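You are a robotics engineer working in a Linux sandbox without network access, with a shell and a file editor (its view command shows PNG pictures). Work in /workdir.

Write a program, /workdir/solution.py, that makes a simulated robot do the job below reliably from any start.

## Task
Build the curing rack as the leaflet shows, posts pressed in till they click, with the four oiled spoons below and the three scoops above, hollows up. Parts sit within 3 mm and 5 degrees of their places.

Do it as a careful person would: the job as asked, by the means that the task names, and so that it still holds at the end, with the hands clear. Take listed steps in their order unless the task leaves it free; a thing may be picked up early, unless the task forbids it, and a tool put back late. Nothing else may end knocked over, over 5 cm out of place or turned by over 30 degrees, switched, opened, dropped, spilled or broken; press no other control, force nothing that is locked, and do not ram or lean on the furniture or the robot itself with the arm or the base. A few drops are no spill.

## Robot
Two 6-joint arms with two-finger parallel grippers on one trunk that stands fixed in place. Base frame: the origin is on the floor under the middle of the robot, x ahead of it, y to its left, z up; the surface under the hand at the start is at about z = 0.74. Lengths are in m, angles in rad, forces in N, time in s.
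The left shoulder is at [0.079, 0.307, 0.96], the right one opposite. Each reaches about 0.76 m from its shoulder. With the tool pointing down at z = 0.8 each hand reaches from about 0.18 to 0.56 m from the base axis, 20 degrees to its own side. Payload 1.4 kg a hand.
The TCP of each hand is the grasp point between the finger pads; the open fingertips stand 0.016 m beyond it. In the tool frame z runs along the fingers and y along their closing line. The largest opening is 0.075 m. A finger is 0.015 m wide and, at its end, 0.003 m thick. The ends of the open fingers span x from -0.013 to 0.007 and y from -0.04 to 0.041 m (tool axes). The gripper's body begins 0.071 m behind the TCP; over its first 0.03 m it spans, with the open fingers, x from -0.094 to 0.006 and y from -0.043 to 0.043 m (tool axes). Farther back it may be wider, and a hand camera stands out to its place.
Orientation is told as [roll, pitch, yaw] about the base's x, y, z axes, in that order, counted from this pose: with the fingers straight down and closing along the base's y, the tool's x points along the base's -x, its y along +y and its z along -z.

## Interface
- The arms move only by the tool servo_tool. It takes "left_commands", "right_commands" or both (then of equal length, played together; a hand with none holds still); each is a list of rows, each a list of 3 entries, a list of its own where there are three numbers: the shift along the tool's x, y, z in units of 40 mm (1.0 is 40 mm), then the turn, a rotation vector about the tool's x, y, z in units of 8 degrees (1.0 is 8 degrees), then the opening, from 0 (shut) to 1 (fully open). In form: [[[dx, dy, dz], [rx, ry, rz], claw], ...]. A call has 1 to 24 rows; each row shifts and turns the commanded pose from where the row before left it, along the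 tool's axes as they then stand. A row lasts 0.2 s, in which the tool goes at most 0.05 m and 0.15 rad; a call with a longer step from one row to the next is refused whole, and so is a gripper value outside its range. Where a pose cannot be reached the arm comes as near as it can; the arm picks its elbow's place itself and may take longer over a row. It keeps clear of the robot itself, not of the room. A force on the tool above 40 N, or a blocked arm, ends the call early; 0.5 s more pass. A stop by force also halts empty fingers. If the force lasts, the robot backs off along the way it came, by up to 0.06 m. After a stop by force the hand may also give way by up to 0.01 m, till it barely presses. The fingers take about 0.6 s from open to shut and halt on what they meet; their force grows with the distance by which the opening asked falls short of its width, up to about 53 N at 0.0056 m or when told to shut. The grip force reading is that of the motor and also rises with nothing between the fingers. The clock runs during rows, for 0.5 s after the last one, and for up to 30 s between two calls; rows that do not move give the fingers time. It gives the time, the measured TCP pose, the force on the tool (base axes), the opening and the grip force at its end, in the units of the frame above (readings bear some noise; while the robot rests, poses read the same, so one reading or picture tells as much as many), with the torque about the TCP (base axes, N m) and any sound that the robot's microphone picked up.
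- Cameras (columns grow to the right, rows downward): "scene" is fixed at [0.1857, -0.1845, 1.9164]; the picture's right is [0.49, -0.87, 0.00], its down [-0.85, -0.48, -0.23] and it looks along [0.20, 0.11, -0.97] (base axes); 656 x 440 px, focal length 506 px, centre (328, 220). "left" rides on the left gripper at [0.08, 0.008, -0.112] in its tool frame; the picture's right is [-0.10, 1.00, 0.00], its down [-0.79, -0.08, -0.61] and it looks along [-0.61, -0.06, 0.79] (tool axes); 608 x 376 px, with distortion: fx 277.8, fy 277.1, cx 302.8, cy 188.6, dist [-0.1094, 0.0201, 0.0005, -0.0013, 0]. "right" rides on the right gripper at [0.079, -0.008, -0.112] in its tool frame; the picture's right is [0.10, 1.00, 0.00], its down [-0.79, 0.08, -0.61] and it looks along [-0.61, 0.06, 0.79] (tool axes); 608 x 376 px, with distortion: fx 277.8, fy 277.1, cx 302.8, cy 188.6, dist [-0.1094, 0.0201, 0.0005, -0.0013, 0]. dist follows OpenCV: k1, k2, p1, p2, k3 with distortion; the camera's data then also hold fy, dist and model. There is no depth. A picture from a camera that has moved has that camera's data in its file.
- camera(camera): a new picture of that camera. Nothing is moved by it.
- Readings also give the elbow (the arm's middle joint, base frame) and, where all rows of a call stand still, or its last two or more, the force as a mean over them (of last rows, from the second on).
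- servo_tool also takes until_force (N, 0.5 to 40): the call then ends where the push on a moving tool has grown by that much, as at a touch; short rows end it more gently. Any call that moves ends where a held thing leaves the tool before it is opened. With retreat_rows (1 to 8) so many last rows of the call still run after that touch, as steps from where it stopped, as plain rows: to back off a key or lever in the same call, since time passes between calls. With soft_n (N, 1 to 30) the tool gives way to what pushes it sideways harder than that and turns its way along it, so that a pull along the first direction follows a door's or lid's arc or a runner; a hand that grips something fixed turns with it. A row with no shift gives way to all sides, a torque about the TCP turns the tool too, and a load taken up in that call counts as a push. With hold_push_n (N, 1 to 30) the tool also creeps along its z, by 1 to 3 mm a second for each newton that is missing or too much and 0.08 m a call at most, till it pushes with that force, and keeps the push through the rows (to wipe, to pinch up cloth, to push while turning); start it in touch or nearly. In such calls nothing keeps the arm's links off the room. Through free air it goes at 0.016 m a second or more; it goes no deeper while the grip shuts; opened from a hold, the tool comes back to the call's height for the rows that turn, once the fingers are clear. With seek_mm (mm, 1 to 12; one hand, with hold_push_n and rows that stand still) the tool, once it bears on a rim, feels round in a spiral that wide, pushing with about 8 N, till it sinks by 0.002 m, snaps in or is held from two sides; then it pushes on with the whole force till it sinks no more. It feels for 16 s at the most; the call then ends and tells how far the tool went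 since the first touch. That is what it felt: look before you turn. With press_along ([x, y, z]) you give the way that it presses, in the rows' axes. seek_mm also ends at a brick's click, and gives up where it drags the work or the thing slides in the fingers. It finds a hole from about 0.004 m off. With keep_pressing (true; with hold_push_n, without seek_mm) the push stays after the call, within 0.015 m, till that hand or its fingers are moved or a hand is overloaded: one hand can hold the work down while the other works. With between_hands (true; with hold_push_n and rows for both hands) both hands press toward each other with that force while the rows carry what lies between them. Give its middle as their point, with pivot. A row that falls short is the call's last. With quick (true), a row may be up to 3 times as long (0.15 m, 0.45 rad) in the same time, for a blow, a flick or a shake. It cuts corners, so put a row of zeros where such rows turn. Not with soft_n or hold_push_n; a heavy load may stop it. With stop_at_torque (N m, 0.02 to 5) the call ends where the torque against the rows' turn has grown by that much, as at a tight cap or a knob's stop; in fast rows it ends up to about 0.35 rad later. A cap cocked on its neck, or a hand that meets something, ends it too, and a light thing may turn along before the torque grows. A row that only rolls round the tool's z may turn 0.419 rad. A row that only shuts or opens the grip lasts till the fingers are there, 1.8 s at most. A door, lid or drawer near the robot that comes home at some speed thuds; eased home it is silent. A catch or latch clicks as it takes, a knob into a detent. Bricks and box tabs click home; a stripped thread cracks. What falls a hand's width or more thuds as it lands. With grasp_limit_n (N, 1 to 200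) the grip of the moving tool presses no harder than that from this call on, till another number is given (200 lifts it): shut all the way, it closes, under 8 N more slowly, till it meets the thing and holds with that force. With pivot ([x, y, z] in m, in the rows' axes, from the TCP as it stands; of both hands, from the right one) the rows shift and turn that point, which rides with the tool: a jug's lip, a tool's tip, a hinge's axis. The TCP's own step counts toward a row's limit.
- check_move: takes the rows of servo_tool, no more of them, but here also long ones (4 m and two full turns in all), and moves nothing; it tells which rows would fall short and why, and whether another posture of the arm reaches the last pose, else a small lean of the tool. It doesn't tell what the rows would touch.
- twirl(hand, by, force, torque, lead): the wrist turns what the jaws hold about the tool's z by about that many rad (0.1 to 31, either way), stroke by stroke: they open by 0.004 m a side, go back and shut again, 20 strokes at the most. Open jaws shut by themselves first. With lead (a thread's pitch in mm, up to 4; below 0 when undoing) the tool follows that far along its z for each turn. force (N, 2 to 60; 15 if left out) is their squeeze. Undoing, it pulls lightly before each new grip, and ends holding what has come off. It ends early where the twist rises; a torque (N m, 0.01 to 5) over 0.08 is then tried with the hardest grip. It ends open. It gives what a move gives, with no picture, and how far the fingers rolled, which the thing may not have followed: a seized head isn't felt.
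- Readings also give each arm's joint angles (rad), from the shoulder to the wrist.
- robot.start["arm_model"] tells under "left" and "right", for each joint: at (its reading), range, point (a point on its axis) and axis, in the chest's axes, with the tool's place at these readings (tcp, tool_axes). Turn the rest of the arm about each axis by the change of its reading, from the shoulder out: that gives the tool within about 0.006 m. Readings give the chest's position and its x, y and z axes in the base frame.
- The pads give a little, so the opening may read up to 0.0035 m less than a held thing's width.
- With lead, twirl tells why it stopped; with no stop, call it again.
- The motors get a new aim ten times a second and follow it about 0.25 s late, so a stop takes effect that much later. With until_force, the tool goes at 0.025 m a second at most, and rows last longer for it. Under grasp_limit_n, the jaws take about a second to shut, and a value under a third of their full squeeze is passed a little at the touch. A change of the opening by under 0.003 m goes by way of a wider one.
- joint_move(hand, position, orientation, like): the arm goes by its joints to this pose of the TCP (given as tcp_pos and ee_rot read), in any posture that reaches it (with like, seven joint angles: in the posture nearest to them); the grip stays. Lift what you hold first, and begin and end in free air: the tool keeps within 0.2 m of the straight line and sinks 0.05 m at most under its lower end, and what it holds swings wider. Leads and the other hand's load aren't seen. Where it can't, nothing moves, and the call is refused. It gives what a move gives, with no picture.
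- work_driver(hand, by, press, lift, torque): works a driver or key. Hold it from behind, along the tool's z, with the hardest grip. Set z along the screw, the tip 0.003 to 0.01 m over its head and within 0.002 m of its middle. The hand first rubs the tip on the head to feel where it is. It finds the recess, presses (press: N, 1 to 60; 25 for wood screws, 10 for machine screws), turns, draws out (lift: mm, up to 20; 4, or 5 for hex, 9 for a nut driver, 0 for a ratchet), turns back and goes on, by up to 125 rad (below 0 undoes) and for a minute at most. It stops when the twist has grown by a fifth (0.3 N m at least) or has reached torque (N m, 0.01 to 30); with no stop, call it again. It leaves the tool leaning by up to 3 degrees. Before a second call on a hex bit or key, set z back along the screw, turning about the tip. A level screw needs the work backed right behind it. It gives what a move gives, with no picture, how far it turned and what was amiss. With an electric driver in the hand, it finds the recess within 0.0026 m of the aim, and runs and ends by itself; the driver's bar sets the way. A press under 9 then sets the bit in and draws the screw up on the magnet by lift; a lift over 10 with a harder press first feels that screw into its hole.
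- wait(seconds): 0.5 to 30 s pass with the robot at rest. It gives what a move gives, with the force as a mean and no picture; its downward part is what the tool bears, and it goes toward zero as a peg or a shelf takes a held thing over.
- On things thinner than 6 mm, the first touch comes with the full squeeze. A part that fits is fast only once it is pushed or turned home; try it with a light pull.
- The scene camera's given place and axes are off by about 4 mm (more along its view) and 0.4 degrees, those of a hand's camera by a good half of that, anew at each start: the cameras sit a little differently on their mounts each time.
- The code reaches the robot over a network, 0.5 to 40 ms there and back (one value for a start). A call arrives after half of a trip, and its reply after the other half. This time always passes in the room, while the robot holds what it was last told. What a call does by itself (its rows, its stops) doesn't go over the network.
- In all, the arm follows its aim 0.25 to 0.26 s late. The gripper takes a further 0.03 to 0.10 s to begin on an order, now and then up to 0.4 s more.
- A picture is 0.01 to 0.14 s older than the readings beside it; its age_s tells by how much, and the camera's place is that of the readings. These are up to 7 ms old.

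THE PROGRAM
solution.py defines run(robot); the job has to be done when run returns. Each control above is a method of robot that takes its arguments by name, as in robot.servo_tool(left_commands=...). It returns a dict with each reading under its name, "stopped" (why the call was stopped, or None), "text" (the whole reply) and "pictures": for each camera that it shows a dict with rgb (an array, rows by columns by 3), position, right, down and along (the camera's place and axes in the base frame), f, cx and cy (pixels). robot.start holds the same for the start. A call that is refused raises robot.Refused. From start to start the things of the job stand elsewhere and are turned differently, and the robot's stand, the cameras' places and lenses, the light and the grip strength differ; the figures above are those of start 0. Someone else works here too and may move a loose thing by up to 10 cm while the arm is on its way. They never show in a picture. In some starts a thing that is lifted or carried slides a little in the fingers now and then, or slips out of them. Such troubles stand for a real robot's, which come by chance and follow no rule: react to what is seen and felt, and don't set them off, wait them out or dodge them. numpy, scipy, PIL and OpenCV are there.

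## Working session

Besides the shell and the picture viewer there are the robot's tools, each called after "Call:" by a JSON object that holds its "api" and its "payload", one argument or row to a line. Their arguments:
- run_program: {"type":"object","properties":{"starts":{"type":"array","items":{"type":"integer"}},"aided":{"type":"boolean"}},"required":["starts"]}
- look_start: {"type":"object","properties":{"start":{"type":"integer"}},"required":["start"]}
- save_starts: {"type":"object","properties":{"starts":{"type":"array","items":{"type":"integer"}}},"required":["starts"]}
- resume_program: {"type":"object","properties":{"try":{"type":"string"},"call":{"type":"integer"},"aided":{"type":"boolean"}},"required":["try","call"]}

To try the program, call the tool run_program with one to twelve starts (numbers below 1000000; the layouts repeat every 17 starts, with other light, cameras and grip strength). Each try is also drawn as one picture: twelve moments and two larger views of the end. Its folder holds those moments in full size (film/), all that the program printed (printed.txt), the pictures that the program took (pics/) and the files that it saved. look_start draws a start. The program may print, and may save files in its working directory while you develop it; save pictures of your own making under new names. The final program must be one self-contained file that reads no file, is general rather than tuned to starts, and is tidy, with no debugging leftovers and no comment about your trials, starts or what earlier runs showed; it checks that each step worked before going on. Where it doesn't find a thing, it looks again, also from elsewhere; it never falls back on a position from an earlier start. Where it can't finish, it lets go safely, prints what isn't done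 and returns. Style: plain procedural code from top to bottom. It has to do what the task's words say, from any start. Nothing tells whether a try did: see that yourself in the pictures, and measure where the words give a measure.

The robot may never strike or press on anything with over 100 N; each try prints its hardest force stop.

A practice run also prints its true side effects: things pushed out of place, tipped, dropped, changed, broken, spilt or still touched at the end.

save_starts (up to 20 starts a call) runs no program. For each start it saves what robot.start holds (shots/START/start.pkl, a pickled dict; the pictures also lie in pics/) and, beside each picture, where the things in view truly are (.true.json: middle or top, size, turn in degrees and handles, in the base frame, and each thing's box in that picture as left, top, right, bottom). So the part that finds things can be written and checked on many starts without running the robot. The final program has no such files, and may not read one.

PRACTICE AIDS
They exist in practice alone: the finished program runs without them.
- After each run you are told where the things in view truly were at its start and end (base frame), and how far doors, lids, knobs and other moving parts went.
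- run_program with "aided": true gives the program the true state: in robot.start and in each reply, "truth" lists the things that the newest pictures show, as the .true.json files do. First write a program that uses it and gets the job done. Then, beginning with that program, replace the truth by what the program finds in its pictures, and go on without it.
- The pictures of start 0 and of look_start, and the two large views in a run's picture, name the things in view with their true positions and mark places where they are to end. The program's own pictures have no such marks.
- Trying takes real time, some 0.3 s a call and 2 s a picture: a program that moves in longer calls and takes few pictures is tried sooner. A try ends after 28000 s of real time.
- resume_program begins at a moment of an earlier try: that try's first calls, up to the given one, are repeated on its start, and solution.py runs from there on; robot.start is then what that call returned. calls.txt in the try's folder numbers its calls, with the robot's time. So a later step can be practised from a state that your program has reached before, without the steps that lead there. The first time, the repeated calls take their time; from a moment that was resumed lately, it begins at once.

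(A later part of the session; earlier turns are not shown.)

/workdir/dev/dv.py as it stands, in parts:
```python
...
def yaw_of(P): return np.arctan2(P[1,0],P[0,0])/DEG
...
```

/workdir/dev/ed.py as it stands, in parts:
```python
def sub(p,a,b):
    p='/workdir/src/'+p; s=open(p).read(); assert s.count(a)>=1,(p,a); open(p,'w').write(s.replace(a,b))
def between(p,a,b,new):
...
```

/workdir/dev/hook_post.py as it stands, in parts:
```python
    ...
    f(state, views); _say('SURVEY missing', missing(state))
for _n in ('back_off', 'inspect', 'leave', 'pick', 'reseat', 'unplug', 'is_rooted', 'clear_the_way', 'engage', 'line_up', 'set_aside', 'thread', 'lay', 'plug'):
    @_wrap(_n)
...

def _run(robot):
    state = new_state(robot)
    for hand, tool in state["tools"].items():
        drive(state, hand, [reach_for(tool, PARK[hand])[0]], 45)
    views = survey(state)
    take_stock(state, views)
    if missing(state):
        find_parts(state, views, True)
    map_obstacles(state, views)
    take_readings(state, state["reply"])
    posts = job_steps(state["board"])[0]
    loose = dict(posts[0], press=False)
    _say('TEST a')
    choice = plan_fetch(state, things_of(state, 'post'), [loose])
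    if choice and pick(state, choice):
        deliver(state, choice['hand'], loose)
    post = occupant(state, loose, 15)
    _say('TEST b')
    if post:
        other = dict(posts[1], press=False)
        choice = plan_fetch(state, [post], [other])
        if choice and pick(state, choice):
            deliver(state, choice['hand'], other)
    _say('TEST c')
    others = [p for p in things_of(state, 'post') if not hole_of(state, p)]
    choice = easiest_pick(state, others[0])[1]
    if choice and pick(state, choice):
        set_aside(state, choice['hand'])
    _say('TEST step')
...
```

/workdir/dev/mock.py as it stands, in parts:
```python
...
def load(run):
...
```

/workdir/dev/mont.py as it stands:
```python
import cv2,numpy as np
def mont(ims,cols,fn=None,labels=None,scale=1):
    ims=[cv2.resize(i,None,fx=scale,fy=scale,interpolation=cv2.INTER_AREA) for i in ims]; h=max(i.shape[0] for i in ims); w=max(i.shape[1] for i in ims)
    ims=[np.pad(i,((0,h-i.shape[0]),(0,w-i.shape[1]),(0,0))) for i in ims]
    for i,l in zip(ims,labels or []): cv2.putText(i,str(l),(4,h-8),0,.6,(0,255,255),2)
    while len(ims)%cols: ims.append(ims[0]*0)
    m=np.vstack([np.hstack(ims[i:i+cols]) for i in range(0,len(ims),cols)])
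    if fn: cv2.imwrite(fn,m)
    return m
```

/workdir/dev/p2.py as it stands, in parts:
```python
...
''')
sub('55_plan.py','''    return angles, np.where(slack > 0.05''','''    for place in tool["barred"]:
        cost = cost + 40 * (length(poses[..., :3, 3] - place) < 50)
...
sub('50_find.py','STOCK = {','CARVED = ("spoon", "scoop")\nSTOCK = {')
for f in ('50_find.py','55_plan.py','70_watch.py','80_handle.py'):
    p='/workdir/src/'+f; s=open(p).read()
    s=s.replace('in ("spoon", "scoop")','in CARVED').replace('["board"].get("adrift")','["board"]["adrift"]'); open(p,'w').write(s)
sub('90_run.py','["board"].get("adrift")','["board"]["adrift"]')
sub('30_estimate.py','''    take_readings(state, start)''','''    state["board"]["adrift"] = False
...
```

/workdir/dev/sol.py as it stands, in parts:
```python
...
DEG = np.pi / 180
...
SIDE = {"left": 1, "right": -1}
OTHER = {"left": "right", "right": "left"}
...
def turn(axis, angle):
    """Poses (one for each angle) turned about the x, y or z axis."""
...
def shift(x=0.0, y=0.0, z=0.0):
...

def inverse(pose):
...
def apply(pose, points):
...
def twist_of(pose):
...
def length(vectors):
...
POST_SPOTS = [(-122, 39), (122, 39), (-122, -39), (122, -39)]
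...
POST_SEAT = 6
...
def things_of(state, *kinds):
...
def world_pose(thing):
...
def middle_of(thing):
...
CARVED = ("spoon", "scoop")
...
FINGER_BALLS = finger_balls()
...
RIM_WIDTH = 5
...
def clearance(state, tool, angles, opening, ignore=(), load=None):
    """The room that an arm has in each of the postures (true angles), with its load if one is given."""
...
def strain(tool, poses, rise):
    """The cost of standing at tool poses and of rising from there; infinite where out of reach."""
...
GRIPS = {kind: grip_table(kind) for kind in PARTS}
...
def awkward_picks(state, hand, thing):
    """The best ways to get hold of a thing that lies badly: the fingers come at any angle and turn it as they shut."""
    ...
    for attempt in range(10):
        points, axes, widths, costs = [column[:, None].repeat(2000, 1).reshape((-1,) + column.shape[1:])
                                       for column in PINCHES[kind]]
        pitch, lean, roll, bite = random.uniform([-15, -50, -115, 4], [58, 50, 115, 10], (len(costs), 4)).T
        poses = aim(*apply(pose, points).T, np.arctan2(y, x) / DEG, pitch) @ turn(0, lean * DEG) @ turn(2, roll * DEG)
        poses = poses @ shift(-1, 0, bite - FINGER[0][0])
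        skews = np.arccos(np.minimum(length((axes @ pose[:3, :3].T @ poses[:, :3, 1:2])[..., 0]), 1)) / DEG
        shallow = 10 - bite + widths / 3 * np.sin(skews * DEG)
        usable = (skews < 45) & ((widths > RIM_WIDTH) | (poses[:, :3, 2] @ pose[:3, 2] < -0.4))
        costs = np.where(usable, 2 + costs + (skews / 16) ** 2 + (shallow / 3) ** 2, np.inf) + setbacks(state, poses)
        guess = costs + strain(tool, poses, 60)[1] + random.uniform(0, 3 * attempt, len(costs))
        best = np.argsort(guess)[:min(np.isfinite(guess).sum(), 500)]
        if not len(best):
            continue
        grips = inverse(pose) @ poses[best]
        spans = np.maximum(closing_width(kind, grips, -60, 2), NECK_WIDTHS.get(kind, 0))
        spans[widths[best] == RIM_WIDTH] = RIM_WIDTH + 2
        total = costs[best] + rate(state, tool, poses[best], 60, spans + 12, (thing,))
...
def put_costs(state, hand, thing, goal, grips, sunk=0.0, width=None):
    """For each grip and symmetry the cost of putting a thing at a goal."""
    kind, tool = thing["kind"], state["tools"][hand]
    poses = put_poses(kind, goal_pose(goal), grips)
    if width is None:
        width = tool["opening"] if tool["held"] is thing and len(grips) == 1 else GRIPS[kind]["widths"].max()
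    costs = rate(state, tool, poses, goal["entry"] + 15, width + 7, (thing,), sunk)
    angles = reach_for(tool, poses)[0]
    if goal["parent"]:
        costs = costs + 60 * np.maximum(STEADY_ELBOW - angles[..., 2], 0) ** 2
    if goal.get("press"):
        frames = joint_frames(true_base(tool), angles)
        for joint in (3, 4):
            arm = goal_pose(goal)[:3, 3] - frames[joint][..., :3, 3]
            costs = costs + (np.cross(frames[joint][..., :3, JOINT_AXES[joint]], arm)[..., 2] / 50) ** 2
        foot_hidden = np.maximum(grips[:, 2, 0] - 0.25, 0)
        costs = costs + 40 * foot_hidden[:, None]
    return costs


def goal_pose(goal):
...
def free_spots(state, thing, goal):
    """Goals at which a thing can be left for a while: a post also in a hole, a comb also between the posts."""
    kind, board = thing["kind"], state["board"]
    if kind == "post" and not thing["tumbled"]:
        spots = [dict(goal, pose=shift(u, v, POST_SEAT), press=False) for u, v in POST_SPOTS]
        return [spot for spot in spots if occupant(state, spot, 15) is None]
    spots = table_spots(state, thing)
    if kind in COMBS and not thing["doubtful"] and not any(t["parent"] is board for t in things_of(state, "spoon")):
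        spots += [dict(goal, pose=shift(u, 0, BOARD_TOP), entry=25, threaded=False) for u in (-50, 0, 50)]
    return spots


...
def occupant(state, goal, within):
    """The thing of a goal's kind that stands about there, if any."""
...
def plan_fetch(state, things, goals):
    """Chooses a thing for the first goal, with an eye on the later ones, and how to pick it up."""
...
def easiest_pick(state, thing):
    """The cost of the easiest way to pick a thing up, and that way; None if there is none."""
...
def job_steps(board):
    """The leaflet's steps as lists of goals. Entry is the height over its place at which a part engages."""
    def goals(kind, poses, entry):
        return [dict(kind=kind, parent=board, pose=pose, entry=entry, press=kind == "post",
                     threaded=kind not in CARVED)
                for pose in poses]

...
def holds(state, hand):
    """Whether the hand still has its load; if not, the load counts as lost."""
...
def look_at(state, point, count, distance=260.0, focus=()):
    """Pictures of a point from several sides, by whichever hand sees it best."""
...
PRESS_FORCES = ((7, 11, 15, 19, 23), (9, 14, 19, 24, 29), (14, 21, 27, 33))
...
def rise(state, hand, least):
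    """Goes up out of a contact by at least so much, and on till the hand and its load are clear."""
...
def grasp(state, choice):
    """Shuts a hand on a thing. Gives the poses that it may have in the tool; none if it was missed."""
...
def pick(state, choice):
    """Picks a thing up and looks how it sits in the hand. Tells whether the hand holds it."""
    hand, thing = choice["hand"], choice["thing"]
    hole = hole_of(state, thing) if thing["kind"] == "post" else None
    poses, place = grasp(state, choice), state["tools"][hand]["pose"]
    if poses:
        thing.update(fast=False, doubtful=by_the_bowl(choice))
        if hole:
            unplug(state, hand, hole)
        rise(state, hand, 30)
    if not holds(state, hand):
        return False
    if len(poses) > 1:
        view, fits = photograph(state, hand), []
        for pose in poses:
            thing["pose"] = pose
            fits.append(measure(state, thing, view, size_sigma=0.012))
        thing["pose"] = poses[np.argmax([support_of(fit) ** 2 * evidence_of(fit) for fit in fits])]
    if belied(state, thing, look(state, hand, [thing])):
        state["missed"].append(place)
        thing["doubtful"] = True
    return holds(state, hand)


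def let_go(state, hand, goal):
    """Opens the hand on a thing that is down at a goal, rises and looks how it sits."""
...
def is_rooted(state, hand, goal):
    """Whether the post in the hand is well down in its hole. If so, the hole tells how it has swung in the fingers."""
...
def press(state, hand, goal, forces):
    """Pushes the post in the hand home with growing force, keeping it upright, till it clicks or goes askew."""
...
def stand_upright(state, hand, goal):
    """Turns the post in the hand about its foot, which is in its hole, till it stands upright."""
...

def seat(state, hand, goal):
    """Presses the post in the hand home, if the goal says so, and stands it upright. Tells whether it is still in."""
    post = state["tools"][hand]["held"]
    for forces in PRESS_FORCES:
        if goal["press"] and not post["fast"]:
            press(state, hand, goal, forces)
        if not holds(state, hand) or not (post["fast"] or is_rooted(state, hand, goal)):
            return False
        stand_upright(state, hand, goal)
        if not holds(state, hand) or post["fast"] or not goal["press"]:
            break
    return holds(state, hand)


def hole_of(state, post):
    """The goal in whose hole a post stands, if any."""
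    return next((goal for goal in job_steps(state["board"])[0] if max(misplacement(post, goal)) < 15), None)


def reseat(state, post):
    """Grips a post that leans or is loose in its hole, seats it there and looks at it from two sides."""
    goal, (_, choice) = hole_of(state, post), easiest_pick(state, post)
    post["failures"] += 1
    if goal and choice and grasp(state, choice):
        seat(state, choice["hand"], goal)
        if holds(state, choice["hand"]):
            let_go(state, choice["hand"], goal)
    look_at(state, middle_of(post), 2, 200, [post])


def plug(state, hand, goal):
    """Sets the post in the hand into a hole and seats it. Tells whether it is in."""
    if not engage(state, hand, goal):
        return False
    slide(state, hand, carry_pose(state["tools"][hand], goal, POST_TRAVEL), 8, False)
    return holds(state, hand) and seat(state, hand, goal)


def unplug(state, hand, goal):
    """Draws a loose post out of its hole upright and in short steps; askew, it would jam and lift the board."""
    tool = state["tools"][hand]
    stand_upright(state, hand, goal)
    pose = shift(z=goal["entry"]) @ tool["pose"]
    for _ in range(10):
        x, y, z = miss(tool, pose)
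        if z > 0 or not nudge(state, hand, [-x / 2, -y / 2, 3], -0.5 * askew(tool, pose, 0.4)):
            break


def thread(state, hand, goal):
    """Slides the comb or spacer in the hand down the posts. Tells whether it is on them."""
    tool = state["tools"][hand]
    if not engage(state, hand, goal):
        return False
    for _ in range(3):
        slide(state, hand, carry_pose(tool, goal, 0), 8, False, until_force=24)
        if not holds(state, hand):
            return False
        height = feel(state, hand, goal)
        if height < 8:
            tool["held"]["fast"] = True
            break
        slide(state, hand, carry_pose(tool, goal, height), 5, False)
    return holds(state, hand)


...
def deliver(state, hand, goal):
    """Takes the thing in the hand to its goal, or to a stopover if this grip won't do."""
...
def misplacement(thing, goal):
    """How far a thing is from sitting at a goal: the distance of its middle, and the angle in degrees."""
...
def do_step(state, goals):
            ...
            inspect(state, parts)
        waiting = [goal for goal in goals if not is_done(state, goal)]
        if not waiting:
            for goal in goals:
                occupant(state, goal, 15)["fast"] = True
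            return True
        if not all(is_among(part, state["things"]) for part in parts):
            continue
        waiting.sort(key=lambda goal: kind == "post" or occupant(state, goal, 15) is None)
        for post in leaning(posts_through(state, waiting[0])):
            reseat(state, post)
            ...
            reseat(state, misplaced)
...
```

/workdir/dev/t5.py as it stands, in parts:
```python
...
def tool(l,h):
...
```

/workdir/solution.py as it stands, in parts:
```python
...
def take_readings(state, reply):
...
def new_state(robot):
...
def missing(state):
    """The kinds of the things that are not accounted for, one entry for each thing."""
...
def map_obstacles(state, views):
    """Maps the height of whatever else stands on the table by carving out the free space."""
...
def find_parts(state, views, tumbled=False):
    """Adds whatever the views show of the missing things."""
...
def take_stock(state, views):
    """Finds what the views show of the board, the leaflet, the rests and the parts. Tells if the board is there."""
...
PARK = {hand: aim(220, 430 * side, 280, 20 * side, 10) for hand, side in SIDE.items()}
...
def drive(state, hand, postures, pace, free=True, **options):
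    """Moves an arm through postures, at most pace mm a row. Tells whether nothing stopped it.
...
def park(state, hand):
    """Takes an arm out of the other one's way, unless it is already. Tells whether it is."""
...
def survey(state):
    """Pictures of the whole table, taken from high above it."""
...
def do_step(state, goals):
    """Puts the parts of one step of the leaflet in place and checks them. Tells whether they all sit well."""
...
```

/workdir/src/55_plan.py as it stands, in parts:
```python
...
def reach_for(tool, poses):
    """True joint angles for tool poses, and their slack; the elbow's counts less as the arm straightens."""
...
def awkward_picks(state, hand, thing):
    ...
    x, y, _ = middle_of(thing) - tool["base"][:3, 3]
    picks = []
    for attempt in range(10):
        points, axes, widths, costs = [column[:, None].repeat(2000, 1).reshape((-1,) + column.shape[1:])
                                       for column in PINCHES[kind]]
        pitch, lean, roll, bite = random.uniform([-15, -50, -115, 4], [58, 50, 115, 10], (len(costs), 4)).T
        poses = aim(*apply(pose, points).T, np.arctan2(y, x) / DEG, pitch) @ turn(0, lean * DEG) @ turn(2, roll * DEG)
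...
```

```bash
cd /workdir/runs; sed -n '/TEST a/,/TEST b/p' 028_start157/trace.txt | cut -c1-175 | tail -52; sed -n 186,215p 028_start155/trace.txt | cut -c1-175
```

```text
[46 91s]   look right tool [ 1.4 -1.   0.7  0.2  0.2  0.3] post [ 0.3  0.1  0.   0.1 -0.2 -0.1]
[46 91s]  pick True
[49 100s]   travel right [514.4  80.8 113. ] True err [-0.8  0.3 -0. ]
[50 100s]   look right tool [-0.8  1.8 -1.3 -0.2 -0.1 -0. ] post [ 0.1 -0.  -0.  -0.  -0.   0. ] board [ 0.  0. -0. -0. -0.  0.]
[54 106s]     settle [-2.2  1.9 11.5] -> [ 0.3  0.3 -0.1] [-0.2  0.3 -0.3] n 4 e1.11
[55 106s]   look right tool [ 0.7  0.5  0.3 -0.   0.1 -0. ] post [-0.1  0.2 -0.   0.1  0.1  0. ] board [ 0.1  0.  -0.  -0.  -0.  -0. ]
[55 106s]  line_up True
[60 113s]     lower [-0.6  0.4 11.2] -> [7.9 5.5 5.2] [ 1.6 -2.  -0.4] F [ 1.3  0.7 11.7]
[61 113s]   look right tool [-2.5  1.4 -1.6 -0.1 -0.3 -0. ] post [-0.   0.1 -0.   0.1  0.  -0. ] board [ 0.  0. -0. -0. -0. -0.]
[61 113s]    feel 9.3 of 12 [ 4.8 -8.5  9.3 -2.1 -1.3 -0.5]
[62 113s]   look right tool [-1.4  1.1 -0.8 -0.1 -0.2 -0. ]
[63 116s]     slide [514.   80.4  99.2] err [8.3 4.6 0.8] [ 0.2 -2.9  0.6] F [-7.5 -6.1  3.5]
[64 117s]     slide [514.   80.4 111. ] err [ 2.4  0.6 -9.2] [ 0.3 -0.6  0.4] F [ 0.9  0.  -1.2]
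[65 117s]   look right tool [ 2.4  0.7  1.1 -0.   0.3 -0.1] post [-0.2  0.4 -0.1  0.2  0.1  0. ] board [ 0.1  0.  -0.   0.  -0.   0. ]
[77 133s]     settle [ 0.9  0.4 -3.6] -> [-1.4 -0.8 -1. ] [-1.1  1.3 -0.4] n 12 e1.01
[78 133s]   look right tool [ 0.3 -0.2  0.2  0.   0.  -0. ] post [-0.1  0.1 -0.2  0.   0.  -0. ] board [ 0.  0.  0.  0. -0.  0.]
[89 148s]     settle [-1.5 -1.3 -1.6] -> [-0.1 -0.4 -0.1] [-0.7  0.4 -0.5] n 11 e1.05
[90 148s]   look right tool [ 0.6  0.2  0.4 -0.   0.1 -0. ] post [ 0. -0. -0. -0. -0.  0.] board [ 0. -0. -0.  0. -0.  0.]
[90 148s]  line_up True
[95 155s]     lower [-0.5 -0.4 11.2] -> [5.8 3.7 2.4] [ 0.5 -1.  -0.7] F [-0.4  0.1  4.8]
[96 155s]   look right tool [-1.1  0.8 -0.7  0.  -0.1 -0.2] post [-0.   0.1  0.   0.1  0.  -0. ] board [ 0. -0. -0. -0. -0.  0.]
[96 155s]    feel 7.5 of 12 [ 3.5 -6.5  7.5 -1.1 -0.5 -0.7]
[97 155s]   look right tool [ 0.8  0.5  0.2 -0.   0.1 -0.2]
[98 157s]     slide [515.   80.9  96.1] err [ 4.3  2.5 -1.7] [ 0.4 -1.   0.5] F [7.2 7.2 2.8]
[99 158s]     slide [515.   80.9 108.1] err [ -0.8   2.1 -11.6] [-0.2  0.2  0.3] F [ 0.2  0.7 -6.8]
[100 158s]   look right tool [ 2.5  0.1  1.1 -0.   0.3 -0.1] post [-0.6  0.9 -0.   0.7  0.4 -0. ] board [ 2.4 -2.8 -0.   0.  -0.   1.7]
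[113 176s]     settle [ 1.9  0.9 -6. ] -> [-0.2  0.  -0.3] [-0.5 -0.2  0.1] n 13 e1.18
[114 176s]   look right tool [-0.3 -0.5 -0.   0.1 -0.   0. ] post [-0.5  0.7 -0.1  0.5  0.3 -0. ] board [ 6.2 -4.1 -0.   0.  -0.   0.4]
[127 194s]     settle [ 4.   5.7 -0.2] -> [-1.2 -1.1 -1. ] [-0.1  0.3 -0.3] n 13 e1.26
[128 194s]   look right tool [-0.3  0.7 -0.2 -0.1 -0.  -0. ] post [ 0.2 -0.4  0.  -0.3 -0.2 -0. ] board [ 0.  -0.1  0.   0.  -0.   0. ]
[128 194s]  line_up True
[133 201s]     lower [-1.  -0.1 11.3] -> [2.8 1.8 1.7] [ 1.1 -1.3 -0.4] F [1.9 1.4 9.8]
[134 201s]   look right tool [-1.4  0.1 -1.  -0.  -0.1 -0. ] post [-0.   0.1  0.   0.1  0.  -0. ] board [-0.1 -0.   0.  -0.  -0.  -0. ]
[134 201s]    feel 5.8 of 12 [ 1.4 -3.   5.8 -1.3 -0.9 -0.5]
[134 201s]  engage True
[135 202s]     slide [504.1  72.5  87.1] err [2.6 2.6 2.6] [ 0.2 -1.3  0.4] F [-7.1 -8.3  5.6]
[136 202s]   look right tool [-1.4 -0.2 -1.1  0.  -0.1  0. ] post [-1.4  2.2 -0.   1.6  1.  -0. ] board [-0. -0.  0. -0. -0. -0.]
[136 202s]    feel 5.5 of 12 [ 1.9 -2.2  5.5  0.5  0.2 -0.4]
[136 202s]  is_rooted True
[137 202s]   look right tool [-1.7  0.1 -1.  -0.  -0.2  0. ] post [-0.9  1.4  0.2  1.1  0.7 -0. ] board [-0.  -0.1 -0.  -0.  -0.  -0. ]
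[138 204s]     slide [504.8  73.2  91.3] err [ 0.3  0.7 -0.6] [-0.1  0.5 -0.1] F [3.2 2.2 8.1]
[139 206s]     slide [504.5  73.   90.8] err [ 0.4  0.1 -0.2] [ 0.3  0.  -0.1] F [1.3 2.6 9.2]
[140 207s]     slide [504.4  72.8  90.5] err [ 1.  -0.6  0.1] [-0.1  0.   0.1] F [2.1 2.6 8.3]
[141 208s]     slide [504.5  72.6  90.6] err [-1.   1.2  0.2] [-0.5 -0.1  0.3] F [3.  2.8 6.6]
[141 208s]    upright [ 0.3 -0.1  6.2  1.8  1.1 -0.5] -> [ 1.4  0.3  7.7 -0.2 -0.2 -0.3]
[141 208s]  plug True
[142 210s]     claw 20.5 -> 20.5
[143 212s]     slide [504.5  73.4  95.1] err [-4.8 -2.9 -8.4] [-0.1  1.2 -0.2] F [ 1.8  0.  -1.8]
[144 213s]     slide [504.5  73.4 133.2] err [ -6.1  -3.9 -13.1] [-0.   1.7 -0.2] F [ 1.1 -0.6 -4. ]
[145 213s]   look right tool [ 1.8 -0.9  1.   0.1  0.2  0.1] post [ 0.2 -0.2  1.2  0.9  0.8 -0.1] board [-0.3  0.1  0.  -0.   0.  -0. ]
[145 213s]  put True post board [-122.   39.    6.] off [4.4 1.2] 
[145 213s] TEST b
[213 330s]     slide [ 487.  -346.8  121.5] err [ 0.8 -0.9 -3.1] [ 0.2 -0.7  0.1] F [-0.4 -0.1 -4.1]
[214 330s]   look right tool [ 1.   0.   0.2 -0.   0.2  0.1] post [ 0.2  0.4 -0.1  0.3 -0.1 -0.1]
[214 330s]  pick True
[217 339s]   travel right [391.4 198.3 113. ] True err [-1.7 -1.6  0.1]
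[218 339s]   look right tool [-0.5  1.4  0.4 -0.1  0.  -0.2] post [-0.1 -0.  -0.1  0.   0.1 -0. ] board [ 0.4  0.1 -0.1  0.  -0.  -0. ]
[231 357s]     settle [-3.7 -1.1 10.1] -> [0.9 2.4 3.8] [ 0.2 -0.1  0.1] n 13 e0.90
[232 357s]   look right tool [ 0.3 -0.2  0.   0.1  0.1 -0. ] post [ 0.1 -0.2 -0.1 -0.1 -0.1  0. ] board [ 0. -0.  0. -0.  0.  0.]
[244 374s]     settle [1.4 2.2 3.5] -> [-1.4 -1.  -1. ] [-0.4  0.   0.4] n 12 e0.91
[245 374s]   look right tool [ 1.2 -0.1  0.9  0.   0.1  0.1] post [-0.  -0.1 -0.  -0.1  0.   0. ] board [ 0.1 -0.   0.  -0.   0.   0. ]
[253 385s]     settle [-1.3 -1.5 -2.5] -> [ 0.6  0.1 -0.2] [-0.5  0.   0.2] n 8 e0.88
[254 385s]   look right tool [-0.9  0.5 -0.1 -0.  -0.1 -0.1] post [ 0. -0.  0. -0.  0.  0.] board [ 0.1 -0.   0.  -0.   0.   0. ]
[254 385s]  line_up True
[259 392s]     lower [ 0.3  0.8 12.5] -> [-0.5 -0.4  0.7] [-0.9  0.4  0.3] F [-1.8 -1.9  5.7]
[260 392s]   look right tool [-0.9 -0.1 -1.   0.1 -0.  -0.1] post [ 0. -0. -0. -0.  0.  0.] board [ 0. -0.  0. -0.  0.  0.]
[260 392s]    feel 5.2 of 12 [-0.3  0.5  5.2  0.3  0.9  0.3]
[260 392s]  engage True
[261 393s]     slide [391.4 197.6  90.2] err [-0.5  0.5  1. ] [-0.3  0.1 -0.1] F [4.2 4.8 7.1]
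[262 395s]     press [-1.3  1.6 -0.6  0.3  0.3  0.3] F [ 2.2  1.3 10.8]
[263 396s]    HEARD snap
[263 396s]     press [-2.9  2.9 -4.3  0.4  0.6  0.2] F [ 1.9  1.  11.8]
[264 398s]     press [ 0.9  1.5 -0.7  0.3  0.1  0.4] F [ -9.3 -12.2   2.9]
[265 398s]   look right tool [-0.1 -1.  -0.7  0.1 -0.   0. ] post [-0.1 -0.1 -0.  -0.1  0.   0. ] board [-0.1 -0.1 -0.  -0.  -0.   0. ]
[265 398s]    upright [ 0.9  1.5 -0.7  0.3  0.1  0.4] -> [ 0.5  0.2 -0.1  0.1  0.1  0.2]
[265 398s]  plug True
[266 400s]     claw 20.5 -> 20.6
[267 401s]     slide [390.5 197.4  87.1] err [-0.7  0.  -3.5] [-0.1  0.1  0.1] F [-3.3 -5.9  0.6]
[268 403s]     slide [390.5 197.4 132. ] err [ 0.8  3.4 -6.8] [ 0.1 -0.3 -0.2] F [-1.  -1.8 -3. ]
[269 403s]   look right tool [ 1.4 -0.1  0.8  0.   0.2  0. ] post [ 0.   0.1  0.1  0.1  0.6 -0. ] board [ 0.1 -0.1  0.  -0.   0.  -0. ]
[269 403s]  put True post board [-122.  -39.    6.] off [0.5 0.6] fast
[269 403s] PLAN post [122.  39.   6.] right at [ 439.1 -346.9   88. ] tilt 10 pinch [ 0.  0. 76.] w 18.0 cost 0.1 skew 0 roll -0
```

```bash
cd /workdir/dev; cat > t17.py <<'EOF'
from dv import *
for run,ck in (('028_start153',331),('028_start153',465),('028_start155',157),('028_start155',316),('028_start157',710)):
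    state,=pickle.load(open(f'../runs/{run}/ck{ck}.pkl','rb'))
    goals=job_steps(state['board'])[0]
    t=[p for p in things_of(state,'post') if p['tumbled'] and not p['fast']][0]
    print(run,ck,'post at',middle_of(t),world_pose(t)[:3,2],'easiest',easiest_pick(state,t)[0])
    G=GRIPS['post']; tl=np.arccos(-G['poses'][:,2,2])/DEG
    for g in goals:
        print('  ',g['pose'][:2,3],goal_pose(g)[:2,3],{h:[round(put_costs(state,h,t,g,G['poses']).min(1)[abs(tl-a)<1].min(),1) for a in (10,50,65,80,95)] for h in SIDE}, (lambda c:c and round(c['cost'],1))(plan_fetch(state,[t],[g])))
EOF
python3 t17.py
```

```text
028_start153 331 post at [ 320.94 -190.46    6.19] [-0.19  0.98  0.01] easiest inf
   [-122.   39.] [469.6    7.26] {'left': [np.float64(2.6), np.float64(5.9), np.float64(9.7), np.float64(14.7), np.float64(inf)], 'right': [np.float64(2.6), np.float64(5.9), np.float64(9.8), np.float64(inf), np.float64(inf)]} None
   [-122.  -39.] [392.99  -7.41] {'left': [np.float64(2.5), np.float64(9.7), np.float64(13.7), np.float64(30.8), np.float64(inf)], 'right': [np.float64(2.9), np.float64(8.6), np.float64(12.4), np.float64(inf), np.float64(inf)]} None
   [122.  39.] [ 515.47 -232.39] {'left': [np.float64(inf), np.float64(inf), np.float64(18.8), np.float64(inf), np.float64(inf)], 'right': [np.float64(0.1), np.float64(5.9), np.float64(9.8), np.float64(11.8), np.float64(inf)]} None
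   [122. -39.] [ 438.86 -247.06] {'left': [np.float64(inf), np.float64(12.9), np.float64(14.0), np.float64(14.4), np.float64(inf)], 'right': [np.float64(0.1), np.float64(5.9), np.float64(9.8), np.float64(10.9), np.float64(inf)]} None
028_start153 465 post at [ 320.38 -190.55    6.49] [-0.19  0.98  0.01] easiest inf
   [-122.   39.] [464.03   6.72] {'left': [np.float64(4.5), np.float64(8.7), np.float64(12.7), np.float64(17.8), np.float64(inf)], 'right': [np.float64(5.0), np.float64(8.5), np.float64(12.4), np.float64(inf), np.float64(inf)]} None
   [-122.  -39.] [387.71  -9.39] {'left': [np.float64(2.7), np.float64(8.5), np.float64(12.4), np.float64(13.4), np.float64(inf)], 'right': [np.float64(2.6), np.float64(9.1), np.float64(12.7), np.float64(15.0), np.float64(inf)]} None
   [122.  39.] [ 514.41 -232.03] {'left': [np.float64(inf), np.float64(inf), np.float64(21.3), np.float64(inf), np.float64(inf)], 'right': [np.float64(2.4), np.float64(8.6), np.float64(12.5), np.float64(14.4), np.float64(inf)]} None
   [122. -39.] [ 438.09 -248.13] {'left': [np.float64(inf), np.float64(12.9), np.float64(13.9), np.float64(15.3), np.float64(inf)], 'right': [np.float64(0.1), np.float64(5.9), np.float64(9.8), np.float64(10.8), np.float64(inf)]} None
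028_start155 157 post at [ 438.12 -309.5     6.17] [-1.   -0.01 -0.  ] easiest inf
   [-122.   39.] [465.65 194.34] {'left': [np.float64(0.1), np.float64(5.9), np.float64(9.8), np.float64(11.7), np.float64(inf)], 'right': [np.float64(inf), np.float64(10.3), np.float64(13.0), np.float64(inf), np.float64(inf)]} None
   [-122.  -39.] [387.66 195.53] {'left': [np.float64(2.4), np.float64(8.7), np.float64(12.8), np.float64(14.6), np.float64(inf)], 'right': [np.float64(inf), np.float64(10.0), np.float64(13.8), np.float64(28.9), np.float64(inf)]} None
   [122.  39.] [461.9  -49.64] {'left': [np.float64(3.4), np.float64(6.0), np.float64(9.8), np.float64(15.2), np.float64(inf)], 'right': [np.float64(0.1), np.float64(5.9), np.float64(9.8), np.float64(17.3), np.float64(inf)]} None
   [122. -39.] [383.91 -48.44] {'left': [np.float64(0.1), np.float64(5.8), np.float64(9.7), np.float64(12.3), np.float64(inf)], 'right': [np.float64(0.1), np.float64(5.9), np.float64(9.9), np.float64(13.8), np.float64(inf)]} None
028_start155 316 post at [ 437.94 -309.4     5.62] [-1.   -0.01 -0.01] easiest inf
   [-122.   39.] [469.25 197.36] {'left': [np.float64(2.3), np.float64(8.7), np.float64(12.8), np.float64(14.3), np.float64(inf)], 'right': [np.float64(inf), np.float64(13.4), np.float64(16.3), np.float64(inf), np.float64(inf)]} None
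   [-122.  -39.] [391.29 199.82] {'left': [np.float64(2.5), np.float64(8.3), np.float64(12.6), np.float64(17.7), np.float64(inf)], 'right': [np.float64(inf), np.float64(10.1), np.float64(13.6), np.float64(27.3), np.float64(inf)]} None
   [122.  39.] [461.55 -46.52] {'left': [np.float64(5.9), np.float64(8.6), np.float64(12.5), np.float64(18.7), np.float64(inf)], 'right': [np.float64(2.5), np.float64(8.8), np.float64(12.7), np.float64(19.9), np.float64(inf)]} None
   [122. -39.] [383.58 -44.05] {'left': [np.float64(0.1), np.float64(5.9), np.float64(9.7), np.float64(17.3), np.float64(inf)], 'right': [np.float64(0.1), np.float64(5.9), np.float64(9.9), np.float64(14.2), np.float64(inf)]} None
028_start157 710 post at [561.31  23.95   5.99] [-0.82  0.58 -0.  ] easiest inf
   [-122.   39.] [393.77  77.2 ] {'left': [np.float64(2.5), np.float64(8.4), np.float64(12.4), np.float64(inf), np.float64(inf)], 'right': [np.float64(4.9), np.float64(8.7), np.float64(12.7), np.float64(16.9), np.float64(inf)]} None
   [-122.  -39.] [323.38  43.6 ] {'left': [np.float64(2.4), np.float64(8.5), np.float64(12.5), np.float64(inf), np.float64(inf)], 'right': [np.float64(2.4), np.float64(8.4), np.float64(12.3), np.float64(18.9), np.float64(inf)]} None
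   [122.  39.] [ 498.89 -142.99] {'left': [np.float64(inf), np.float64(11.5), np.float64(13.5), np.float64(15.4), np.float64(inf)], 'right': [np.float64(2.6), np.float64(8.4), np.float64(12.5), np.float64(30.5), np.float64(inf)]} 29.1
   [122. -39.] [ 428.5 -176.6] {'left': [np.float64(inf), np.float64(7.5), np.float64(10.0), np.float64(11.1), np.float64(inf)], 'right': [np.float64(0.1), np.float64(5.9), np.float64(9.9), np.float64(10.7), np.float64(inf)]} None
```

```bash
cd /workdir; cp -r src dev/src_v7; cat dev/ed.py; cat > /tmp/e.py <<'EOF'
import sys; sys.path.insert(0,'/workdir/dev')
import re
def sub(f,a,b):
    p='/workdir/src/'+f; s=open(p).read(); assert s.count(a)==1,(f,a,s.count(a)); open(p,'w').write(s.replace(a,b))
H='80_handle.py'; P='55_plan.py'; R='90_run.py'
sub(H,'''    hole = hole_of(state, thing) if thing["kind"] == "post" else None
''','')
sub(H,'''        if hole:
            unplug(state, hand, hole)
''','')
s=open('/workdir/src/'+H).read()
sub(H,s[s.index('def unplug'):s.index('def thread')],'')
sub(H,s[s.index('def seat'):s.index('def plug')],'''def seat(state, hand, goal):
    """Presses the post in the hand home and stands it upright. Tells whether it is still in its hole."""
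    post = state["tools"][hand]["held"]
    for forces in PRESS_FORCES:
        if not post["fast"]:
            press(state, hand, goal, forces)
        if not holds(state, hand) or not (post["fast"] or is_rooted(state, hand, goal)):
            return False
        stand_upright(state, hand, goal)
        if not holds(state, hand) or post["fast"]:
            break
    return holds(state, hand)


def hole_of(state, post):
    """The goal in whose hole a post stands, turned as the post is; None if it stands in no hole."""
    for goal in job_steps(state["board"])[0]:
        if max(misplacement(post, goal)) < 15:
            return dict(goal, pose=goal["pose"] @ turn(2, twist_of(inverse(goal_pose(goal)) @ world_pose(post))[5]))
    return None


def reseat(state, post):
    """Grips a post that leans or hasn't clicked and seats it in the same hole; pulled out, it would lift the board."""
    goal, (_, choice) = hole_of(state, post), easiest_pick(state, post)
    post["failures"] += 1
    if goal and choice and grasp(state, choice):
        hand = choice["hand"]
        if seat(state, hand, goal):
            let_go(state, hand, goal)
        elif holds(state, hand):
            rise(state, hand, 20)
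            deliver(state, hand, goal)
    look_at(state, middle_of(post), 2, 200, [post])


''')
sub(P,'if goal.get("press"):','if kind == "post" and goal["threaded"]:')
sub(P,'''    """Goals at which a thing can be left for a while: a post also in a hole, a comb also between the posts."""
    kind, board = thing["kind"], state["board"]
    if kind == "post" and not thing["tumbled"]:
        spots = [dict(goal, pose=shift(u, v, POST_SEAT), press=False) for u, v in POST_SPOTS]
        return [spot for spot in spots if occupant(state, spot, 15) is None]
''','''    """Goals at which a thing can be left for a while, a comb also between the posts. A post may take another hole."""
    kind, board = thing["kind"], state["board"]
    holes = [hole for hole in job_steps(board)[0] if occupant(state, hole, 15) is None]
    if kind == "post" and not thing["tumbled"] and len(holes) > 1:
        return holes
''')
sub(P,'''        return [dict(kind=kind, parent=board, pose=pose, entry=entry, press=kind == "post",
                     threaded=kind not in CARVED)
                for pose in poses]''','''        return [dict(kind=kind, parent=board, pose=pose, entry=entry, threaded=kind not in CARVED) for pose in poses]''')
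sub(P,'''        usable = (skews < 45) & ((widths > RIM_WIDTH) | (poses[:, :3, 2] @ pose[:3, 2] < -0.4))
''','''        tips = apply(poses, FINGER_BALLS[:3, :3])[..., 2].min(1) - abs(poses[:, 2, 1]) * widths / 2 - FINGER_BALLS[0, 3]
        usable = (skews < 45) & (tips > 0.3) & ((widths > RIM_WIDTH) | (poses[:, :3, 2] @ pose[:3, 2] < -0.4))
''')
sub(R,'key=lambda goal: kind == "post" or occupant','key=lambda goal: occupant')
EOF
python3 /tmp/e.py; ./build.sh; grep -n "press" src/5*.py; awk 'length>120' solution.py; cd dev; python3 -c "
from sol import *; print(FINGER_BALLS[:6])"; python3 t17.py | cut -c1-80,200-
```

```text
def sub(p,a,b):
    p='/workdir/src/'+p; s=open(p).read(); assert s.count(a)>=1,(p,a); open(p,'w').write(s.replace(a,b))
def between(p,a,b,new):
    p='/workdir/src/'+p; s=open(p).read(); i=s.index(a); j=s.index(b,i) if b else len(s); open(p,'w').write(s[:i]+new+s[j:])
[[-3.95365854  1.32926829 14.1         1.26097561]
 [ 0.50121951  1.32926829 14.1         1.26097561]
 [ 4.95609756  1.32926829 14.1         1.26097561]
 [-7.811875    1.715625    9.          1.715625  ]
 [-1.31375     1.715625    9.          1.715625  ]
 [ 5.184375    1.715625    9.          1.715625  ]]
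028_start153 331 post at [ 320.94 -190.46    6.19] [-0.19  0.98  0.01] easiest i
   [-122.   39.] [469.6    7.26] {'left': [np.float64(2.6), np.float64(5.9), np.64(inf), np.float64(inf)]} None
   [-122.  -39.] [392.99  -7.41] {'left': [np.float64(2.5), np.float64(9.7), np.at64(inf), np.float64(inf)]} None
   [122.  39.] [ 515.47 -232.39] {'left': [np.float64(inf), np.float64(inf), np.64(11.8), np.float64(inf)]} None
   [122. -39.] [ 438.86 -247.06] {'left': [np.float64(inf), np.float64(12.9), npat64(10.9), np.float64(inf)]} None
028_start153 465 post at [ 320.38 -190.55    6.49] [-0.19  0.98  0.01] easiest i
   [-122.   39.] [464.03   6.72] {'left': [np.float64(4.5), np.float64(8.7), np.at64(inf), np.float64(inf)]} None
   [-122.  -39.] [387.71  -9.39] {'left': [np.float64(2.7), np.float64(8.5), np.at64(15.0), np.float64(inf)]} None
   [122.  39.] [ 514.41 -232.03] {'left': [np.float64(inf), np.float64(inf), np.t64(14.4), np.float64(inf)]} None
   [122. -39.] [ 438.09 -248.13] {'left': [np.float64(inf), np.float64(12.9), npat64(10.8), np.float64(inf)]} None
028_start155 157 post at [ 438.12 -309.5     6.17] [-1.   -0.01 -0.  ] easiest i
   [-122.   39.] [465.65 194.34] {'left': [np.float64(0.1), np.float64(5.9), np.at64(inf), np.float64(inf)]} None
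   [-122.  -39.] [387.66 195.53] {'left': [np.float64(2.4), np.float64(8.7), np.oat64(28.9), np.float64(inf)]} None
   [122.  39.] [461.9  -49.64] {'left': [np.float64(3.4), np.float64(6.0), np.fl(17.3), np.float64(inf)]} None
   [122. -39.] [383.91 -48.44] {'left': [np.float64(0.1), np.float64(5.8), np.fl(13.8), np.float64(inf)]} None
028_start155 316 post at [ 437.94 -309.4     5.62] [-1.   -0.01 -0.01] easiest i
   [-122.   39.] [469.25 197.36] {'left': [np.float64(2.3), np.float64(8.7), np.oat64(inf), np.float64(inf)]} None
   [-122.  -39.] [391.29 199.82] {'left': [np.float64(2.5), np.float64(8.3), np.oat64(27.3), np.float64(inf)]} None
   [122.  39.] [461.55 -46.52] {'left': [np.float64(5.9), np.float64(8.6), np.fl64(19.9), np.float64(inf)]} None
   [122. -39.] [383.58 -44.05] {'left': [np.float64(0.1), np.float64(5.9), np.fl(14.2), np.float64(inf)]} None
028_start157 710 post at [561.31  23.95   5.99] [-0.82  0.58 -0.  ] easiest 6.99
   [-122.   39.] [393.77  77.2 ] {'left': [np.float64(2.5), np.float64(8.4), np.t64(16.9), np.float64(inf)]} 38.2
   [-122.  -39.] [323.38  43.6 ] {'left': [np.float64(2.4), np.float64(8.5), np.t64(18.9), np.float64(inf)]} 25.6
   [122.  39.] [ 498.89 -142.99] {'left': [np.float64(inf), np.float64(11.5), npoat64(30.5), np.float64(inf)]} 27.7
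   [122. -39.] [ 428.5 -176.6] {'left': [np.float64(inf), np.float64(7.5), np.fl4(10.7), np.float64(inf)]} 37.9
```

```bash
cd /workdir/dev; cat > t18.py <<'EOF'
from dv import *
for run,ck in (('028_start153',465),('028_start155',316)):
    state,=pickle.load(open(f'../runs/{run}/ck{ck}.pkl','rb'))
    t=[p for p in things_of(state,'post') if p['tumbled'] and not p['fast']][0]
    m=middle_of(t); print(run,m,[(x['kind'],middle_of(x).round(),round(yaw_of(world_pose(x)))) for x in state['things'] if length(middle_of(x)-m)<190])
    r0=sol.rate
    def r(state,tool,poses,rise,opening,ignore=(),sunk=0.):
        a,c=strain(tool,poses,rise); g,f=clearance(state,tool,a,opening,ignore+(state['tools'][OTHER[tool['hand']]],))
        print(tool['hand'],len(poses),'strain',np.isfinite(c).sum(),'gap',(g>1.2).sum(),g.max().round(1),'floor',(f>.3).sum(),f.max().round(1),'both',((g>1.2)&(f>.3)).sum(),np.percentile(opening,[5,50,95])); return r0(state,tool,poses,rise,opening,ignore,sunk)
    sol.rate=r
    print(len(awkward_picks(state,'right',t))); sol.rate=r0
EOF
python3 t18.py
```

```text
028_start153 [ 320.38 -190.55    6.49] [('board', array([ 451., -121.,    9.]), -78), ('spacer', array([ 267., -104.,   13.]), -5), ('spoon bowl comb', array([ 334., -118.,   11.]), 96), ('post', array([ 320., -191.,    6.]), -180)]
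right 110 strain 110 gap 0 -3.9 floor 37 2.0 both 0 [24.3  31.57 50.59]
right 104 strain 104 gap 0 -3.7 floor 24 2.3 both 0 [24.63 31.56 47.3 ]
right 118 strain 118 gap 0 -4.3 floor 41 2.0 both 0 [24.44 31.15 43.99]
right 121 strain 121 gap 0 -3.7 floor 29 1.9 both 0 [24.27 31.22 48.34]
right 119 strain 119 gap 0 -3.4 floor 48 2.3 both 0 [24.51 30.32 46.46]
right 117 strain 117 gap 0 -3.7 floor 39 2.4 both 0 [24.26 29.6  50.  ]
right 106 strain 106 gap 0 -3.1 floor 36 2.0 both 0 [24.23 28.79 47.81]
right 116 strain 116 gap 1 7.9 floor 31 1.9 both 0 [24.4  30.46 48.06]
right 112 strain 112 gap 0 -2.9 floor 34 2.1 both 0 [24.07 32.26 49.81]
right 114 strain 114 gap 1 4.2 floor 42 2.3 both 0 [24.42 30.69 49.46]
0
028_start155 [ 437.94 -309.4     5.62] [('scoop handle comb', array([ 381., -180.,   11.]), 169), ('spoon handle comb', array([ 367., -263.,   11.]), 9), ('scoop bowl comb', array([ 406., -419.,   11.]), 177), ('holder', array([ 414., -347.,    9.]), 1), ('post', array([ 438., -309.,    6.]), 84)]
right 15 strain 15 gap 0 -0.3 floor 4 0.8 both 0 [24.95 33.97 51.63]
right 7 strain 7 gap 1 1.3 floor 3 0.8 both 0 [25.53 35.22 43.71]
right 10 strain 10 gap 0 0.5 floor 1 0.7 both 0 [24.45 28.79 41.35]
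right 8 strain 8 gap 0 0.4 floor 1 0.4 both 0 [23.99 31.85 43.02]
right 6 strain 6 gap 0 0.4 floor 3 0.7 both 0 [24.76 26.56 35.87]
right 6 strain 6 gap 0 -2.9 floor 2 0.4 both 0 [28.15 33.91 48.66]
right 16 strain 16 gap 0 0.6 floor 5 1.0 both 0 [24.45 34.5  44.11]
right 19 strain 19 gap 0 -1.9 floor 8 1.1 both 0 [25.3  32.45 47.42]
right 11 strain 11 gap 0 -0.7 floor 2 1.2 both 0 [25.59 34.82 43.88]
right 12 strain 12 gap 1 1.5 floor 1 0.5 both 0 [24.57 30.02 38.14]
0
```

```bash
cd /workdir; cat > /tmp/e.py <<'EOF'
import sys; sys.path.insert(0,'/workdir/dev')
from ed import sub
P='55_plan.py'
sub(P,'''    picks = []
    for attempt in range(10):''','''    picks, least_bite = [], 2.5 if kind == "post" else 4
    for attempt in range(10):''')
sub(P,'[-15, -50, -115, 4]','[-15, -50, -115, least_bite]')
EOF
python3 /tmp/e.py; ./build.sh; awk 'length>120' solution.py; cd dev; python3 t17.py | grep easiest
python3 - <<'EOF'
s=open('hook.py').read().replace("'unplug', ","")
open('hook.py','w').write(s)
s+='''
def _run(robot):
    state = new_state(robot)
    for hand, tool in state["tools"].items():
        drive(state, hand, [reach_for(tool, PARK[hand])[0]], 45)
    views = survey(state)
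    take_stock(state, views)
    if missing(state):
        find_parts(state, views, True)
    map_obstacles(state, views)
    take_readings(state, state["reply"])
    posts = job_steps(state["board"])[0]
    real, n = globals()['press'], {}
    def fake(state, hand, goal, forces):
        k = tuple(goal['pose'][:2, 3]); n[k] = n.get(k, 0) + 1
        if n[k] > 3: real(state, hand, goal, forces)
    globals()['press'] = fake
    print('posts', do_step(state, posts))
    for hand in SIDE:
        park(state, hand)
'''
open('hook_post.py','w').write(s)
EOF
cd ..; ./build.sh hook_post.py; python3 -c "import solution"
```

```text
028_start153 331 post at [ 320.94 -190.46    6.19] [-0.19  0.98  0.01] easiest inf
028_start153 465 post at [ 320.38 -190.55    6.49] [-0.19  0.98  0.01] easiest inf
028_start155 157 post at [ 438.12 -309.5     6.17] [-1.   -0.01 -0.  ] easiest 14.565551763845734
028_start155 316 post at [ 437.94 -309.4     5.62] [-1.   -0.01 -0.01] easiest 12.546028332165877
028_start157 710 post at [561.31  23.95   5.99] [-0.82  0.58 -0.  ] easiest 7.140617386522607
```

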